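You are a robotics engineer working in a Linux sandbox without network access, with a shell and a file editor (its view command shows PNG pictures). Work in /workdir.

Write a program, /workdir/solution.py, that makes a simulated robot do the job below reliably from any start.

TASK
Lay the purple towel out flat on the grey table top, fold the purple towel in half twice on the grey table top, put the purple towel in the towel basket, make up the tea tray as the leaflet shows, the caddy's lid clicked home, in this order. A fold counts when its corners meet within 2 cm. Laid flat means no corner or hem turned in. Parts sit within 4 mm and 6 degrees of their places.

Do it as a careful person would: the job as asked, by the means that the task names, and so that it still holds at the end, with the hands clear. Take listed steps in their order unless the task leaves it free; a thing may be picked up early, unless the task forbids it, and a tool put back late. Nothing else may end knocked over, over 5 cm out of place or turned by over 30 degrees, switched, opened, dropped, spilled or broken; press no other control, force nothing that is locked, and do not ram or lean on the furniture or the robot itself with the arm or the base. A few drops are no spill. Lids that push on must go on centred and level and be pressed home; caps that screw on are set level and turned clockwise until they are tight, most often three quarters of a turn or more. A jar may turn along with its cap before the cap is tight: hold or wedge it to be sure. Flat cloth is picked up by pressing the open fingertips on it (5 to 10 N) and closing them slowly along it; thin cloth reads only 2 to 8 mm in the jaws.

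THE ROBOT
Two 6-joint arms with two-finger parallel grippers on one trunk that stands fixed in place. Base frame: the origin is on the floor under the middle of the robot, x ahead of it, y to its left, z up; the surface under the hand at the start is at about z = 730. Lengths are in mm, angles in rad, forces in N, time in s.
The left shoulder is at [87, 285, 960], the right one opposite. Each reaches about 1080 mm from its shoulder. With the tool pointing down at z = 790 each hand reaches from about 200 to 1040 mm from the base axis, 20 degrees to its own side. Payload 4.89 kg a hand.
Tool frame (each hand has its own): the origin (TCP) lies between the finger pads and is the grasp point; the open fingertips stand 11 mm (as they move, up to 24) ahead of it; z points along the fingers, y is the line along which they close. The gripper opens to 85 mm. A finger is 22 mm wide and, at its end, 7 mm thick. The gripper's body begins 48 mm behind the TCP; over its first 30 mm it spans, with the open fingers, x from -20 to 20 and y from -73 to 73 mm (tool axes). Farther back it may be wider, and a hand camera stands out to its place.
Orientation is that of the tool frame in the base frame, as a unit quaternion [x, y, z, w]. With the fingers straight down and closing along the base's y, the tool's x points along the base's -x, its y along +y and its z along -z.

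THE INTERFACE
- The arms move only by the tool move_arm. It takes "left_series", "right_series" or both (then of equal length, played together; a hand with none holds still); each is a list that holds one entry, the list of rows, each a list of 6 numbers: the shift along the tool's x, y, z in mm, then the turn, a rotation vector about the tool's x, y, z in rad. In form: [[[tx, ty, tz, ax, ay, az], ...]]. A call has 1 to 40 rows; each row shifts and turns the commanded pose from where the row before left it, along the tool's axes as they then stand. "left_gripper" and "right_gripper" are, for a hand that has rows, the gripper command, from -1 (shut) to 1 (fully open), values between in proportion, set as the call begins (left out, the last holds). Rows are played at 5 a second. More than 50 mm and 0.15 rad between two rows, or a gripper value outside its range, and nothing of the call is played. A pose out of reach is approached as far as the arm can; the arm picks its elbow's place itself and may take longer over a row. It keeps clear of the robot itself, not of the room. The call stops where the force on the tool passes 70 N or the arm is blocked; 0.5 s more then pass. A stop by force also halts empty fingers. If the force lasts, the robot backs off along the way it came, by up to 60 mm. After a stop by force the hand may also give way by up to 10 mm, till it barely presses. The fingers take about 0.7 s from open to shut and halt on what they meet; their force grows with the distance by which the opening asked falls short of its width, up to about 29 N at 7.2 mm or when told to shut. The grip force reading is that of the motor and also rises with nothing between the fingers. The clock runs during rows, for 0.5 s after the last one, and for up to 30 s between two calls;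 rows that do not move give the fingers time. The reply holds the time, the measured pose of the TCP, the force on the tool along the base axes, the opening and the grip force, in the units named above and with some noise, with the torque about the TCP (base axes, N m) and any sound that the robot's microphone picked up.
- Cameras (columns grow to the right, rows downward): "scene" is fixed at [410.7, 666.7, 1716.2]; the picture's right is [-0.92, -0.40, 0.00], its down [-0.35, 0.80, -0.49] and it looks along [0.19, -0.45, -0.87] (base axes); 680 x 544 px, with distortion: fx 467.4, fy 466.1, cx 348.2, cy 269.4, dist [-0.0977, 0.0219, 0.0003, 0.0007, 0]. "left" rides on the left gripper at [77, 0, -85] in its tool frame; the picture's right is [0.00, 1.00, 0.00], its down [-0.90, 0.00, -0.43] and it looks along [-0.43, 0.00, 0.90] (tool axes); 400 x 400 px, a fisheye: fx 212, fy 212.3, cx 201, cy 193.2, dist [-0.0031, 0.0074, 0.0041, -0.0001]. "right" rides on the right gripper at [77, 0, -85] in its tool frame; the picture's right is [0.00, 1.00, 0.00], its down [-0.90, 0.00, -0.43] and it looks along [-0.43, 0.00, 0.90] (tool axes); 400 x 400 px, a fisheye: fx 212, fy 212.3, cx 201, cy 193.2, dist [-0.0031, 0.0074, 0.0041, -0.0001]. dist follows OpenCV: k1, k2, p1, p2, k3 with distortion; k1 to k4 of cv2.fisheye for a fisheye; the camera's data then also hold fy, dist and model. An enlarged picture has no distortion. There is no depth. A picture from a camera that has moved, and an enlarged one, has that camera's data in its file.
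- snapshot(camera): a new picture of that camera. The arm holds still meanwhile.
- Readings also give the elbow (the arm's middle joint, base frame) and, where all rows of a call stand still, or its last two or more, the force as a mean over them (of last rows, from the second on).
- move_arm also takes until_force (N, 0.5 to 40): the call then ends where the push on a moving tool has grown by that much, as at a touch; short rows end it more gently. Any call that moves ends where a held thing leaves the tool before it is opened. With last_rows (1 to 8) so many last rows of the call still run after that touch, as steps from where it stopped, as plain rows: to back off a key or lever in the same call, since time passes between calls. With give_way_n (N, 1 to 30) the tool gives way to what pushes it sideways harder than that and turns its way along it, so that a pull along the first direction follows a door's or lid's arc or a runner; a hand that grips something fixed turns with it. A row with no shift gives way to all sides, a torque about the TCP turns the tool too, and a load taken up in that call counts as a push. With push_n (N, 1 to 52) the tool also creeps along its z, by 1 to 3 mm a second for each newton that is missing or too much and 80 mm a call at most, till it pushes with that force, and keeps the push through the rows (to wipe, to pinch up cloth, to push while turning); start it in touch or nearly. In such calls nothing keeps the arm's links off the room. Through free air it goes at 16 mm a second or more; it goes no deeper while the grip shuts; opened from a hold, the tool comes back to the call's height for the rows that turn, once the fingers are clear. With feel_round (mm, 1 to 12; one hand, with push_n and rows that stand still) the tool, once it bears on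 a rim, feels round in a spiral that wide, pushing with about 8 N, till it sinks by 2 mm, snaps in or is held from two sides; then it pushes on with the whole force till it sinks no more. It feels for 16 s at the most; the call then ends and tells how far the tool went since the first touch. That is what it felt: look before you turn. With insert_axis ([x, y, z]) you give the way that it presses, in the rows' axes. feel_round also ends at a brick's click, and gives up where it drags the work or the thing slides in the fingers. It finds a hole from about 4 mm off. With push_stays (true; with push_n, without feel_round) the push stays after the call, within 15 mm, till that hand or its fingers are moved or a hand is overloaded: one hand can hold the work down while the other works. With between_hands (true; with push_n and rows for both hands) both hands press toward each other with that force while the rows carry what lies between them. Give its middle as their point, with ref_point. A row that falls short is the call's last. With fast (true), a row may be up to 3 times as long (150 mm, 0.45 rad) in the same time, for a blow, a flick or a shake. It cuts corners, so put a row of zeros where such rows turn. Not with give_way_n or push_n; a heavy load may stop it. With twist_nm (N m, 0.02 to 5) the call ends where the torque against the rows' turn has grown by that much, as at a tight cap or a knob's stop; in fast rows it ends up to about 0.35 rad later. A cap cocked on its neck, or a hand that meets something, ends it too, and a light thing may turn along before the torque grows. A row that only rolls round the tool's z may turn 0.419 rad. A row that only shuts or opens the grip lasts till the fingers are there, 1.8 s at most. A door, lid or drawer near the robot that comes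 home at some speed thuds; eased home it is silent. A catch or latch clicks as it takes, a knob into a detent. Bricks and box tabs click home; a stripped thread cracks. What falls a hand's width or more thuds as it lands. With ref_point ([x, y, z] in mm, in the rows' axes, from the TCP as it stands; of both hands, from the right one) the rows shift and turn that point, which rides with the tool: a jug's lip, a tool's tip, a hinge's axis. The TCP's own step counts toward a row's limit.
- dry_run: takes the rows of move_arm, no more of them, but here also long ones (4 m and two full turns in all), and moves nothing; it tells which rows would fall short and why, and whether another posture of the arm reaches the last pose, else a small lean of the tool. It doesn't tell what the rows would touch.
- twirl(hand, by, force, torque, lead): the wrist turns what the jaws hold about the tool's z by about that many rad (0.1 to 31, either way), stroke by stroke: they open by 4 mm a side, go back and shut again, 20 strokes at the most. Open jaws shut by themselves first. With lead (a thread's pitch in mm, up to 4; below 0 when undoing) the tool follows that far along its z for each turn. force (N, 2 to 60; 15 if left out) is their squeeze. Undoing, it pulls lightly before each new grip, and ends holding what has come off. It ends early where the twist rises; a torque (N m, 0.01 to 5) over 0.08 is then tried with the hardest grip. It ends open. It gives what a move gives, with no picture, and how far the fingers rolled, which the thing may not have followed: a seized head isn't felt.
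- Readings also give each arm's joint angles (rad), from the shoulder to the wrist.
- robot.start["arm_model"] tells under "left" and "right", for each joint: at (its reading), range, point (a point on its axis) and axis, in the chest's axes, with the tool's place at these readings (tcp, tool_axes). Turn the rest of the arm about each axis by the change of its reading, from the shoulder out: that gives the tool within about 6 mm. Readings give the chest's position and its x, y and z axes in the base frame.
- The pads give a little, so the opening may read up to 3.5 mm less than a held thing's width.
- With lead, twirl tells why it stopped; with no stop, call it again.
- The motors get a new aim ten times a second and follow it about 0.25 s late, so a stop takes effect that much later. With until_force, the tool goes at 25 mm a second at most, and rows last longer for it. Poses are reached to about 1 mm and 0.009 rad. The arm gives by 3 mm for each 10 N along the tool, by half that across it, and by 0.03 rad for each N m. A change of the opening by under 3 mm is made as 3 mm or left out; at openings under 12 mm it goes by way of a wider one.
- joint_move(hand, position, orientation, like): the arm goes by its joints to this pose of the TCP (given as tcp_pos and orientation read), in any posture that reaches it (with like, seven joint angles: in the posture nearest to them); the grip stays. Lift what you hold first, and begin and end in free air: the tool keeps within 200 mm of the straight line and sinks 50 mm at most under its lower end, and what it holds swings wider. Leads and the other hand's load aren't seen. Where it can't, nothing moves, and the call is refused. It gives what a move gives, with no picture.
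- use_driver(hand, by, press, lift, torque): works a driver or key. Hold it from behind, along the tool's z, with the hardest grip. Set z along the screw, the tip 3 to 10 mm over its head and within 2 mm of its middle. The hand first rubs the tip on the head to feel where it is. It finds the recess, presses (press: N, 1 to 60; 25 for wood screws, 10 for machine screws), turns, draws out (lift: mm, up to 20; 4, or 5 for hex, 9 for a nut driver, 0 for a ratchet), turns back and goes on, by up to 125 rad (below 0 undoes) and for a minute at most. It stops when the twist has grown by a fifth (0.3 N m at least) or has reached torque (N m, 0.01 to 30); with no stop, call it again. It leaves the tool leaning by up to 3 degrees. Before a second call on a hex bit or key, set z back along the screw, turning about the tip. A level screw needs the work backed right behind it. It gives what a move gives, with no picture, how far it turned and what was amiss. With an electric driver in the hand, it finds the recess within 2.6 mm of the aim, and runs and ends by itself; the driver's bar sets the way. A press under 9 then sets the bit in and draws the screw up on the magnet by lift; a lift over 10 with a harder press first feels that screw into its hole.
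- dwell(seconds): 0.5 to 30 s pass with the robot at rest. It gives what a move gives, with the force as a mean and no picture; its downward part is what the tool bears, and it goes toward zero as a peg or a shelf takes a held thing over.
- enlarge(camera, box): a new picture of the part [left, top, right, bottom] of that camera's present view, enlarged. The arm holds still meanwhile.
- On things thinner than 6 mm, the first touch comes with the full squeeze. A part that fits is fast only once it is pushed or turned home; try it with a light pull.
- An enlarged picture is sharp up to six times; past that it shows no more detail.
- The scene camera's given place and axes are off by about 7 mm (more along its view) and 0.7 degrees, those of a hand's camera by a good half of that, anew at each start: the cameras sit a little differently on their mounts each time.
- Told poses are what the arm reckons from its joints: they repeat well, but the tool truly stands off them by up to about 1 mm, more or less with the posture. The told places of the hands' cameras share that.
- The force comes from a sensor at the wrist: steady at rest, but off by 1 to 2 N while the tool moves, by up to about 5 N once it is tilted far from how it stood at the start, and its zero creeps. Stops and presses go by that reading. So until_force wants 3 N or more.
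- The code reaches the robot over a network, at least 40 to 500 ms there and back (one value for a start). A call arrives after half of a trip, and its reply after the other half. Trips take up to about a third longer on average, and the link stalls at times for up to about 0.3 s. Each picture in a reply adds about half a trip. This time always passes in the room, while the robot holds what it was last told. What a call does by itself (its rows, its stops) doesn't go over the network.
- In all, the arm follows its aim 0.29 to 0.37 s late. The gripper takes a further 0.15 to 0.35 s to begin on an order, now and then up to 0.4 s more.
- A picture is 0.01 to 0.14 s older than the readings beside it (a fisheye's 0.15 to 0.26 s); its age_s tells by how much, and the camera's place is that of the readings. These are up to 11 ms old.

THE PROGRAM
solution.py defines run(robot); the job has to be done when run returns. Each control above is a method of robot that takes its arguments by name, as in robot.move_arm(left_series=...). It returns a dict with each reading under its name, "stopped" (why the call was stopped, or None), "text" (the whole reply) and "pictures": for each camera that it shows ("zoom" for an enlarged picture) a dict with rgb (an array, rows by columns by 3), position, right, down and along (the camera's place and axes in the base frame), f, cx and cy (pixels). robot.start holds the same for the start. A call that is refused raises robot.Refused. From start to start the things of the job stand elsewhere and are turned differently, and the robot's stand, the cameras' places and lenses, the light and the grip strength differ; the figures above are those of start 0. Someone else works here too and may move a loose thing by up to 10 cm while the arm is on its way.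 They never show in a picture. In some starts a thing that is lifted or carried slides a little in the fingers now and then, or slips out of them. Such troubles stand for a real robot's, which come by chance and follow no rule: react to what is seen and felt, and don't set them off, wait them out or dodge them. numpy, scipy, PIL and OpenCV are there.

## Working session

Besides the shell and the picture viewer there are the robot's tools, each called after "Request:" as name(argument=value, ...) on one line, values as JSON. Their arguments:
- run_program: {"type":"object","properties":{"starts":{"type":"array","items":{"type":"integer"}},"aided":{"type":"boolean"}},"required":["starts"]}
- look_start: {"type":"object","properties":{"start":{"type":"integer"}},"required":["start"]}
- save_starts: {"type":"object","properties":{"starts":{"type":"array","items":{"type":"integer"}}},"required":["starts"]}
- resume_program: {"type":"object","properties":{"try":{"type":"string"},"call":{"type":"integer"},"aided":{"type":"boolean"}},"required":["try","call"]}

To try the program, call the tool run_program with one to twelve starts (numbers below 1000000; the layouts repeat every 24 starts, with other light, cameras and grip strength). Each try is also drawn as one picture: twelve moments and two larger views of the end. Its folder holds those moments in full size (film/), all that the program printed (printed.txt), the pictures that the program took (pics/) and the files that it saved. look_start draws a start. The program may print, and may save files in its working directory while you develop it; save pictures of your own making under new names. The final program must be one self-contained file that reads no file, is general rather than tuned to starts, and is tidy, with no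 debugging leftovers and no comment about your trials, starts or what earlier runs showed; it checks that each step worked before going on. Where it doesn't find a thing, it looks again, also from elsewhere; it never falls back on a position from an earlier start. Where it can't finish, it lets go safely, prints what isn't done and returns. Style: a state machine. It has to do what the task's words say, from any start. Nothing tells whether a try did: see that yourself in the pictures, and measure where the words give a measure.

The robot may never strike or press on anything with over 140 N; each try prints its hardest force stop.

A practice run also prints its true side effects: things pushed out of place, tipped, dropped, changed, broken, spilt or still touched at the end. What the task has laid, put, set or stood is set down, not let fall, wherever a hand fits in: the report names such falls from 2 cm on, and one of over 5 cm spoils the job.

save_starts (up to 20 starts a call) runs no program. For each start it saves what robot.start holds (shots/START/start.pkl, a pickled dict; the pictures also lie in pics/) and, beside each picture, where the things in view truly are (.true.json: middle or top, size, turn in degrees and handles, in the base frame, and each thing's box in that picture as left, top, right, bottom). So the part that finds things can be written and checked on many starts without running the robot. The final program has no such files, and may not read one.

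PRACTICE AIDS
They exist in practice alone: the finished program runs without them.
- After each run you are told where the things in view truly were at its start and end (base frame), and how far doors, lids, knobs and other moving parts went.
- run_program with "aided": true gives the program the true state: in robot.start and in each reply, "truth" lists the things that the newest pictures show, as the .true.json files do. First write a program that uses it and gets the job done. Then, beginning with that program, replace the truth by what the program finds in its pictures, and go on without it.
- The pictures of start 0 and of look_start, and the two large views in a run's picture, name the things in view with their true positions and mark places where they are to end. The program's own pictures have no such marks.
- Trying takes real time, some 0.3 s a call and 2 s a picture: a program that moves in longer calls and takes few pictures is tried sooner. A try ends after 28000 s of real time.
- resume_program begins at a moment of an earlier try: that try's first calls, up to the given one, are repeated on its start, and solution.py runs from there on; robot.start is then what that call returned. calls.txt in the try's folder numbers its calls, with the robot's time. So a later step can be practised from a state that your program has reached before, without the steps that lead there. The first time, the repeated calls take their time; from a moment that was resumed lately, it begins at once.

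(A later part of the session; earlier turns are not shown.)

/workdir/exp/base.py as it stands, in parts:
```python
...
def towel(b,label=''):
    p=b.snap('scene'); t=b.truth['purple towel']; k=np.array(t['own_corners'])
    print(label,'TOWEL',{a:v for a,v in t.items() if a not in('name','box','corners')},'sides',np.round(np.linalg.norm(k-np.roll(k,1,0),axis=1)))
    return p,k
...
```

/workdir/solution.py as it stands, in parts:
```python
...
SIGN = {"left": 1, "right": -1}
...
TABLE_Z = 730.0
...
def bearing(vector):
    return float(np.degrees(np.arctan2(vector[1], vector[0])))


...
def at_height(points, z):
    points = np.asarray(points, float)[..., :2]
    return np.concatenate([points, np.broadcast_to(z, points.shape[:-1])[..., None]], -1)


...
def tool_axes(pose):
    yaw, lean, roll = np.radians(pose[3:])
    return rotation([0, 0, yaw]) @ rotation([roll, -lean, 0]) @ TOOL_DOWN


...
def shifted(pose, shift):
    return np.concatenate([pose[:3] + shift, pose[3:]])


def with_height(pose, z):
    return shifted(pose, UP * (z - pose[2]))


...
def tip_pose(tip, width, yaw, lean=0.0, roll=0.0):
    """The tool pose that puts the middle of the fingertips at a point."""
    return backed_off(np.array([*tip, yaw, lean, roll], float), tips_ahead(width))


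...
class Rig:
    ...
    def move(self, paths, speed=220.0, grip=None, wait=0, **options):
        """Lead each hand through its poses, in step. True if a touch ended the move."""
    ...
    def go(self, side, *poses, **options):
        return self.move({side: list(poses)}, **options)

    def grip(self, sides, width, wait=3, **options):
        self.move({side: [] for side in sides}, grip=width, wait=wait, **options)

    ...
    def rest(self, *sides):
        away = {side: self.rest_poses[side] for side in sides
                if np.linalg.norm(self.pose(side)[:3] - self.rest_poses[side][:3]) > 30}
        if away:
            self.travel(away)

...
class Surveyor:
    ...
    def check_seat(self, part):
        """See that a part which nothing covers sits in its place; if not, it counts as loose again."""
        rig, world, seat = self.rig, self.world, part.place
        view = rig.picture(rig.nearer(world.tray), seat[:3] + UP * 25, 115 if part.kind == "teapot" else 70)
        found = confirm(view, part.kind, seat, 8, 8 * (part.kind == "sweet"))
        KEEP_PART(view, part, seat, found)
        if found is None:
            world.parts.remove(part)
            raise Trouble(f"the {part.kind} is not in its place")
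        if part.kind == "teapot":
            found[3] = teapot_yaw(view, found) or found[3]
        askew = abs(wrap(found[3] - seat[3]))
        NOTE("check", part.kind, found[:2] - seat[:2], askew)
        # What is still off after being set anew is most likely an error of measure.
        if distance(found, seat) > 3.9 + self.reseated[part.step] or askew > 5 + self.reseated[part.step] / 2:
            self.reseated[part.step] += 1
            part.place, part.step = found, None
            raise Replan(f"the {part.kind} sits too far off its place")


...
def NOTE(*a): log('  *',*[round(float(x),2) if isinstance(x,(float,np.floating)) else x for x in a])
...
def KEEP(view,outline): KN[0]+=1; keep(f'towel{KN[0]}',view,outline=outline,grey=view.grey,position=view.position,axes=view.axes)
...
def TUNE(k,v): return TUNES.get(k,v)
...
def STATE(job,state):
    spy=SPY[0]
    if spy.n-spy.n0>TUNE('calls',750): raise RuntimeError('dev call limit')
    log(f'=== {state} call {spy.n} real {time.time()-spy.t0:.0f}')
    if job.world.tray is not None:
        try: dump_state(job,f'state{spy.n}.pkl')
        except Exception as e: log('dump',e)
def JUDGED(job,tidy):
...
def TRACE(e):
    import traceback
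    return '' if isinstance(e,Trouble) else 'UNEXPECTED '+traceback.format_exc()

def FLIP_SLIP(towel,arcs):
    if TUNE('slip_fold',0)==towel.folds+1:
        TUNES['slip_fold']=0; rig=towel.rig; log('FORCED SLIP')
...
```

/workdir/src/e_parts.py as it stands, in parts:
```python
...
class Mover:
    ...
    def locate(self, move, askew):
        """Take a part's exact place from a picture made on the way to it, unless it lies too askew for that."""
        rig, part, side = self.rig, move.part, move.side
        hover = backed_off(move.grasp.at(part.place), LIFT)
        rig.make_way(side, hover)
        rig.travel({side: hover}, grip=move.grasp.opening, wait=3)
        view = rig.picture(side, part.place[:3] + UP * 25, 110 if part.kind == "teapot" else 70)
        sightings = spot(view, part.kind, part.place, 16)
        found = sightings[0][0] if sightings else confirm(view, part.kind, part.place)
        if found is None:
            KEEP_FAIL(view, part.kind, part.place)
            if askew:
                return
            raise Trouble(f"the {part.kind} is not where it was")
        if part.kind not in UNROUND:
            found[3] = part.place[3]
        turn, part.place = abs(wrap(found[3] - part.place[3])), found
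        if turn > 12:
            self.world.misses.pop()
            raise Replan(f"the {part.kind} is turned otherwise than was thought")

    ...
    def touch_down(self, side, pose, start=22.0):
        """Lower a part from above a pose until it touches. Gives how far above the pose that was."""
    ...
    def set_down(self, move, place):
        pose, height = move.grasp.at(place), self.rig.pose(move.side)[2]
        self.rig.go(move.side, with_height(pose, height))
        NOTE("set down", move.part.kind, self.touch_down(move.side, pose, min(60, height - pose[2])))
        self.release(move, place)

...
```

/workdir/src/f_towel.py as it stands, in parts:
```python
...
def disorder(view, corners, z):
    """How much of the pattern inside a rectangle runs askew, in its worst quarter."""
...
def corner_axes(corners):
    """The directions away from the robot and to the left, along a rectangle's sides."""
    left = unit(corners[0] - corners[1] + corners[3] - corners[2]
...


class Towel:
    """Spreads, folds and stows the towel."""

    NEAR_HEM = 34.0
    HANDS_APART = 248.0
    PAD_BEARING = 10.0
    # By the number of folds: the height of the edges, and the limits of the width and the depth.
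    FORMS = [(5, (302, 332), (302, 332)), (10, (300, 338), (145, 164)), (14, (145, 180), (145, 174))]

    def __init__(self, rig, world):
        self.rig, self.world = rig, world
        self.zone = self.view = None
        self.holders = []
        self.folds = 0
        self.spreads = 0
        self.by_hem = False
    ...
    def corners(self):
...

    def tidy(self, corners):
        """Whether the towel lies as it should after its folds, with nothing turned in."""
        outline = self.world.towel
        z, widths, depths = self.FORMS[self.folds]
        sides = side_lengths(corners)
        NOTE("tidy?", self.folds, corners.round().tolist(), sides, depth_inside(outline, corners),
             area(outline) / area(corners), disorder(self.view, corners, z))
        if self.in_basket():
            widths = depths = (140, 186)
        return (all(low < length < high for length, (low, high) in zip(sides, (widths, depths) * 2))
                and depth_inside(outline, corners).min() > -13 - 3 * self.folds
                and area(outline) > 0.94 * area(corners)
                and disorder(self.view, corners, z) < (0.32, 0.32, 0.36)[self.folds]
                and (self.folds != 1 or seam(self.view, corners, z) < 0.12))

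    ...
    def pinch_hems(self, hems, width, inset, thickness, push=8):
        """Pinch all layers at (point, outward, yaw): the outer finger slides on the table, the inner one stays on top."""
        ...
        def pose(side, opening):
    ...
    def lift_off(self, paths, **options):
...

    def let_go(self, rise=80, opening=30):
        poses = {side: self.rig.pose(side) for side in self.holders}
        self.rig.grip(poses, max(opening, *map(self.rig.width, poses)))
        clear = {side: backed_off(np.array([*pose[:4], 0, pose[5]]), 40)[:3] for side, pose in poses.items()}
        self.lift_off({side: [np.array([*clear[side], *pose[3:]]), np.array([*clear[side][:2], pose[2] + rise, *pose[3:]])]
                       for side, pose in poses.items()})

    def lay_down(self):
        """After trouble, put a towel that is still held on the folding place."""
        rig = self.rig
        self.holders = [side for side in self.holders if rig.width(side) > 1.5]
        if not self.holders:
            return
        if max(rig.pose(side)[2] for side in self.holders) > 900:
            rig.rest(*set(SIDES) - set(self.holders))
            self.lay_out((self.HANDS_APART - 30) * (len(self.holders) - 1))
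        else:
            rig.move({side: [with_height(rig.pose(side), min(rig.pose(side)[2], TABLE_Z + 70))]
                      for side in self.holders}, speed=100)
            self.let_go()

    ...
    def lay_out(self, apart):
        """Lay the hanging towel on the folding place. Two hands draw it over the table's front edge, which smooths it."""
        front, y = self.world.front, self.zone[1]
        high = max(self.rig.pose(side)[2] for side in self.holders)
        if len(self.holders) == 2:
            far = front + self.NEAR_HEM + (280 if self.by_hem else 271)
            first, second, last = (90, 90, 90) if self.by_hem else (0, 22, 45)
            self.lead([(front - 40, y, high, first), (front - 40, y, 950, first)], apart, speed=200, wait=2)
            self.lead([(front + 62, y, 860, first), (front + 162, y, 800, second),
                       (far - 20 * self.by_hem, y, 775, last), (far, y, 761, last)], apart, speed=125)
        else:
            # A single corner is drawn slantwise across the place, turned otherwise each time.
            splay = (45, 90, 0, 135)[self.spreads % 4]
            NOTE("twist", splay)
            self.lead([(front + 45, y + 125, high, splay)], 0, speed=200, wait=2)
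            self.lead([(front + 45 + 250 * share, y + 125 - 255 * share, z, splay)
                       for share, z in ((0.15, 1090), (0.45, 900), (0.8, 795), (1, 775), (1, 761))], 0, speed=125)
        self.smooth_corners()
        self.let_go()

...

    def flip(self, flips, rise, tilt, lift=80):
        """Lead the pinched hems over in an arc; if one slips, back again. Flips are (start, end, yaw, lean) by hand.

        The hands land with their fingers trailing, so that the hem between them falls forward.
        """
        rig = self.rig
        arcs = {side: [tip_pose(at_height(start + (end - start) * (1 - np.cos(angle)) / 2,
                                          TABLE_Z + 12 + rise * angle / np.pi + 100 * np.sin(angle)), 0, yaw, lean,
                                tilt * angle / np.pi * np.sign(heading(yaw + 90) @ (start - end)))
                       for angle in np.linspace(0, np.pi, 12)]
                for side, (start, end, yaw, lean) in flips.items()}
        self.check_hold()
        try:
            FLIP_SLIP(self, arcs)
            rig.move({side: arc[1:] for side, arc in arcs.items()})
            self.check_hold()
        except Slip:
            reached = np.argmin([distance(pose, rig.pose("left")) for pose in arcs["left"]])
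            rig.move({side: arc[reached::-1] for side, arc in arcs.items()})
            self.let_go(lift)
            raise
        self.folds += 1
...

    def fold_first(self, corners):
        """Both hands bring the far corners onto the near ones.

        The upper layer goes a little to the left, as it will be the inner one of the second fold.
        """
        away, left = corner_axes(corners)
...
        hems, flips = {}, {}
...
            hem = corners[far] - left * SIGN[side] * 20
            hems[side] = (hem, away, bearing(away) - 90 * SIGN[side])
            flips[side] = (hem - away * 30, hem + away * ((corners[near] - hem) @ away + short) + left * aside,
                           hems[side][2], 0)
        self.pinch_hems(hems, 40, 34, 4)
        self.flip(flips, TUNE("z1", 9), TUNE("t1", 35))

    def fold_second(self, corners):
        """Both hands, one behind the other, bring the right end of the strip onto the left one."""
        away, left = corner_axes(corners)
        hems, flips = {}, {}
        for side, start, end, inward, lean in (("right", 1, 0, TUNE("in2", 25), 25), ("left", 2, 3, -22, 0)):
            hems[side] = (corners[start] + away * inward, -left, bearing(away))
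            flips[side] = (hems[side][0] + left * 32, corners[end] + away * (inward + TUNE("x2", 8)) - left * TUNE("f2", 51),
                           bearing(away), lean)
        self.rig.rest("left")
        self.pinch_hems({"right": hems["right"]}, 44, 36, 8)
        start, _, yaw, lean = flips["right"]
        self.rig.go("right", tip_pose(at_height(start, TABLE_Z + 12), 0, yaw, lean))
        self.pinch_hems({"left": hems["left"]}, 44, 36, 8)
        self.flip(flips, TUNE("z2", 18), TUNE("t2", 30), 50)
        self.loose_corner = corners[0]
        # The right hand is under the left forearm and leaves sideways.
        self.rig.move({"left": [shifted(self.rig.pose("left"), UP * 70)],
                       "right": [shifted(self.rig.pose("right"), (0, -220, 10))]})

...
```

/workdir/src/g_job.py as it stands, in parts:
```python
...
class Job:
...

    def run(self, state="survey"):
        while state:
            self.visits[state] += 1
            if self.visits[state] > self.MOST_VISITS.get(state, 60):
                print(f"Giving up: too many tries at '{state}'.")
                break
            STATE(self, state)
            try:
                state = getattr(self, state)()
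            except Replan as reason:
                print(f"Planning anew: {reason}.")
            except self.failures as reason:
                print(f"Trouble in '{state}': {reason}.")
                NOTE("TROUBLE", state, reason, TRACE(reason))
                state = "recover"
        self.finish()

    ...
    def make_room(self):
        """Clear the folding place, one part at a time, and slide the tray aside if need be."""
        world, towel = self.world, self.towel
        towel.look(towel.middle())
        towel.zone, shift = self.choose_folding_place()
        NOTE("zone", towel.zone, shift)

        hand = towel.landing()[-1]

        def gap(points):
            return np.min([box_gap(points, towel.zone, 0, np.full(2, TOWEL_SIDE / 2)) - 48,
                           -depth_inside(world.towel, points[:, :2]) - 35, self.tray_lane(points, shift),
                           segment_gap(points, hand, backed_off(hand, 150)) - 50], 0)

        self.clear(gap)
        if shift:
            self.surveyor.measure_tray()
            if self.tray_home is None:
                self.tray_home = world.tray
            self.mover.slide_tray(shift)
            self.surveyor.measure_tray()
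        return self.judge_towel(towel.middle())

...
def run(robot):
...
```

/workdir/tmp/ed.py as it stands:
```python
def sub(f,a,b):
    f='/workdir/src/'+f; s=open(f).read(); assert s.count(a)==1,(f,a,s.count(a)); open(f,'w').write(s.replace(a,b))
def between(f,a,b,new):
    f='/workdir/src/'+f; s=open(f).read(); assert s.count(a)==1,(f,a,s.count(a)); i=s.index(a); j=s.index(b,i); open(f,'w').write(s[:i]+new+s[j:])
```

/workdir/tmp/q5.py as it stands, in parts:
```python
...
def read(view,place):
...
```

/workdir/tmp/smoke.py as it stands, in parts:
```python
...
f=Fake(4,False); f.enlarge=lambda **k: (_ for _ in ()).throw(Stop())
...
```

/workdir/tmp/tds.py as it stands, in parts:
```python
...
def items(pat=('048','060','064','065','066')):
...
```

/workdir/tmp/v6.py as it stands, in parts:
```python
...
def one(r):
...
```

```bash
cd /workdir/tmp && python3 - <<'E'
from ed import *
between('f_towel.py','    def let_go(self','    def lay_down','''    def let_go(self, rise=80, opening=30):
        """Open the fingers and draw them up out of the cloth, along their faces."""
        rig = self.rig
        poses = {side: rig.pose(side) for side in self.holders}
        rig.grip(poses, max(opening, *map(rig.width, poses)))
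        clear = {side: shifted(pose, -40 * tool_axes([*pose[:4], 0, pose[5]])[:, 2]) for side, pose in poses.items()}
        self.lift_off({side: [clear[side], with_height(clear[side], pose[2] + rise)] for side, pose in poses.items()})

''')
sub('f_towel.py','self.let_go(lift, TUNE("ow", 24))','self.let_go(lift, 24)')
between('f_towel.py','    def fold_first(self','        self.loose_corner = corners[0]','''    def fold_first(self, corners):
        """Both hands bring the far corners onto the near ones; they stop short by what unrolls from the fingers.

        The upper layer goes a little to the left, as it will be the inner one of the second fold.
        """
        away, left = corner_axes(corners)
        aside = TUNE("s1", 7) + corners.T @ [1, 1, -1, -1] @ left / 2
        hems, flips = {}, {}
        for side, far, near, short in (("left", 3, 0, TUNE("f1l", 45)), ("right", 2, 1, TUNE("f1r", 44))):
            hem, yaw = corners[far] - left * SIGN[side] * 20, bearing(away) - 90 * SIGN[side]
            goal = hem + away * ((corners[near] - hem) @ away + short) + left * aside
            hems[side], flips[side] = (hem, away, yaw), (hem - away * 30, goal, yaw, 0)
        self.pinch_hems(hems, 40, 34, 4)
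        self.flip(flips, rise=9, tilt=35, lift=80)

    def fold_second(self, corners):
        """Both hands, one behind the other, bring the right end of the strip onto the left one."""
        away, left = corner_axes(corners)
        hems, flips = {}, {}
        for side, start, end, inward, lean in (("right", 1, 0, 25, 25), ("left", 2, 3, -22, 0)):
            hem, yaw = corners[start] + away * inward, bearing(away)
            goal = corners[end] + away * (inward + TUNE("x2", 8)) - left * TUNE("f2", 51)
            hems[side], flips[side] = (hem, -left, yaw), (hem + left * 32, goal, yaw, lean)
        self.rig.rest("left")
        self.pinch_hems({"right": hems["right"]}, 44, 36, 8)
        start, _, yaw, lean = flips["right"]
        self.rig.go("right", tip_pose(at_height(start, TABLE_Z + 12), 0, yaw, lean))
        self.pinch_hems({"left": hems["left"]}, 44, 36, 8)
        self.flip(flips, rise=18, tilt=30, lift=50)
''')
sub('f_towel.py','def flip(self, flips, rise, tilt, lift=80):','def flip(self, flips, rise, tilt, lift):')
sub('f_towel.py','''    # By the number of folds: the height of the edges, and the limits of the width and the depth.
    FORMS = [(5, (302, 332), (302, 332)), (10, (300, 338), (145, 164)), (14, (145, 180), (145, 174))]''','''    # By the number of folds: the height of the edges, and the limits of the width, the depth and the disorder.
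    FORMS = [(5, (302, 332), (302, 332), 0.32), (10, (300, 338), (145, 164), 0.32), (14, (145, 180), (145, 174), 0.36)]''')
sub('f_towel.py','z, widths, depths = self.FORMS','z, widths, depths, most_disorder = self.FORMS')
sub('f_towel.py','< (0.32, 0.32, 0.36)[self.folds]','< most_disorder')
sub('e_parts.py','''        NOTE("set down", move.part.kind, self.touch_down(move.side, pose, min(60, height - pose[2])))
''','''        self.touch_down(move.side, pose, min(60, height - pose[2]))
''')
sub('f_towel.py','''            splay = (45, 90, 0, 135)[self.spreads % 4]
            NOTE("twist", splay)
''','''            splay = (45, 90, 0, 135)[self.spreads % 4]
''')
sub('g_job.py','''        NOTE("zone", towel.zone, shift)

''','''        NOTE("zone", towel.zone, shift)
''')
E
cd ..; cat > final.py <<'E'
"""build the hook-free solution from src"""
import ast,glob,re,sys
files=sorted(glob.glob('/workdir/src/[a-z]*_*.py'),key=lambda f:f.split('/')[-1].split('_')[0])
s=''.join(open(f).read().rstrip('\n')+'\n\n\n' for f in files).rstrip('\n')+'\n'
HOOKS={'NOTE','KEEP','KEEP_PART','KEEP_FAIL','STATE','FLIP_SLIP'}
drop=set()
for n in ast.walk(ast.parse(s)):
    if isinstance(n,ast.Expr) and isinstance(n.value,ast.Call) and getattr(n.value.func,'id','') in HOOKS \
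       or isinstance(n,ast.If) and 'JUDGED' in ast.unparse(n.test):
        drop|=set(range(n.lineno,n.end_lineno+1))
s=''.join(l for i,l in enumerate(s.splitlines(True),1) if i not in drop)
s=re.sub(r'TUNE\("\w+", ([-\d.]+)\)',r'\1',s)
s=s.replace('    def run(self, state="survey"):\n','    def run(self):\n        state = "survey"\n')
assert not re.search(r'NOTE|KEEP|STATE|TRACE|JUDGED|FLIP_SLIP|TUNE|truth',s)
open(sys.argv[1] if sys.argv[1:] else '/workdir/solution.py','w').write(s)
E
python3 final.py; python3 -c "import solution"; wc solution.py; python3 -m pyflakes solution.py; awk 'length>120{print FILENAME": "FNR": "length}' solution.py | wc -l; grep -n "^# ---" solution.py; cat tmp/smoke.py; cat tmp/fake.py
```

```text
  2303  13010 112558 solution.py
9
40:# ---------------------------------------------------------------- geometry
153:# ------------------------------------------------------------------ pictures
371:# -------------------------------------------------------------------- things
595:# --------------------------------------------------------------------- world
689:# -------------------------------------------------------------------- robot
912:# -------------------------------------------------------------------- survey
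1121:# ------------------------------------------------------------------ planning
1314:# --------------------------------------------------------------------- parts
1585:# --------------------------------------------------------------------- towel
2082:# ----------------------------------------------------------------------- job
from fake import *
from tds import items
class Stop(BaseException): pass
f=Fake(4,False); f.enlarge=lambda **k: (_ for _ in ()).throw(Stop())
try: solution.run(f)
except Stop: print('reached first picture')
for V in ({},dict(iron=32,end_roll=0)):
    solution.TUNES.update(V)
    for it in items(('066',)):
        if it['name'] in ('199:14','201:8','202:2'):
            run=it['f'].split('/')[3]
            calls=[int(l.split()[3]) for l in open(f'/workdir/runs/{run}/log.txt') if l.startswith('=== spread')]
            f,job=mk(run,calls[0],4,False); f.r['left_grip_force']=f.r['right_grip_force']=25; T=job.towel; T.view=it['v']; job.world.towel=it['o']; T.spreads=it['n']; print(T.spread())
    f,job=mk('048_start92',157,4,False); job.towel.fold_first(job.corners)
    f,job=mk('048_start92',169,4,False); job.towel.fold_second(job.corners)
    f,job=mk('048_start92',197,4,False); job.towel.turn_pad(job.corners); job.towel.stow(job.corners); print('ok')
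from ds import *
from solution import *
import solution, time
class Fake:
    Refused=RuntimeError
    def __init__(s,n=4,verbose=True):
        s.start=pickle.load(open(f'/workdir/shots/{n}/start.pkl','rb')); s.r={k:v for k,v in s.start.items() if k!='pictures'}; s.r['text']=''; s.r['stopped']=None; s.verbose=verbose; s.w=5
    def move_arm(s,**k):
        for h in SIDES:
            if h+'_series' in k:
                p=np.array(s.r[h+'_tcp_pos'],float); R=Rotation.from_quat(s.r[h+'_orientation'])
                for row in k[h+'_series'][0]:
                    assert np.linalg.norm(row[:3])<=50 and np.linalg.norm(row[3:])<=0.15,row
                    p=p+R.apply(row[:3]); R=R*Rotation.from_rotvec(row[3:])
                s.r[h+'_tcp_pos']=p; s.r[h+'_orientation']=R.as_quat()
                if h+'_gripper' in k: s.r[h+'_grip_width']=max(s.w,(k[h+'_gripper']+1)*42.5)
                if s.verbose: print('  ',h[0],pose_from(p,R.as_matrix()),len(k[h+'_series'][0]),round(s.r[h+'_grip_width']),{a:b for a,b in k.items() if not a.endswith(('series','gripper'))})
        return dict(s.r)
def mk(run,call,n=4,verbose=True):
    f=Fake(n,verbose); job=Job(f); load_state(job,pickle.load(open(f'/workdir/runs/{run}/state{call}.pkl','rb'))); return f,job
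if __name__=='__main__':
    for V in (dict(splay=45),dict(hem=True,splay=45,press=0)):
        solution.TUNES.clear(); solution.TUNES.update(V)
        f,job=mk('040_start64',151,16); print('spread',V); job.towel.spread()
    f,job=mk('040_start64',179,16); print('fold2'); job.towel.fold_second(job.corners)
    f,job=mk('040_start64',199,16); T=job.towel; T.last_held=[job.corners[0]]; print('turn'); g=T.turn_pad(job.corners)
    k=g+turned(job.corners-job.corners.mean(0),55); print('stow'); T.stow(k)
python3.13: No module named pyflakes
```

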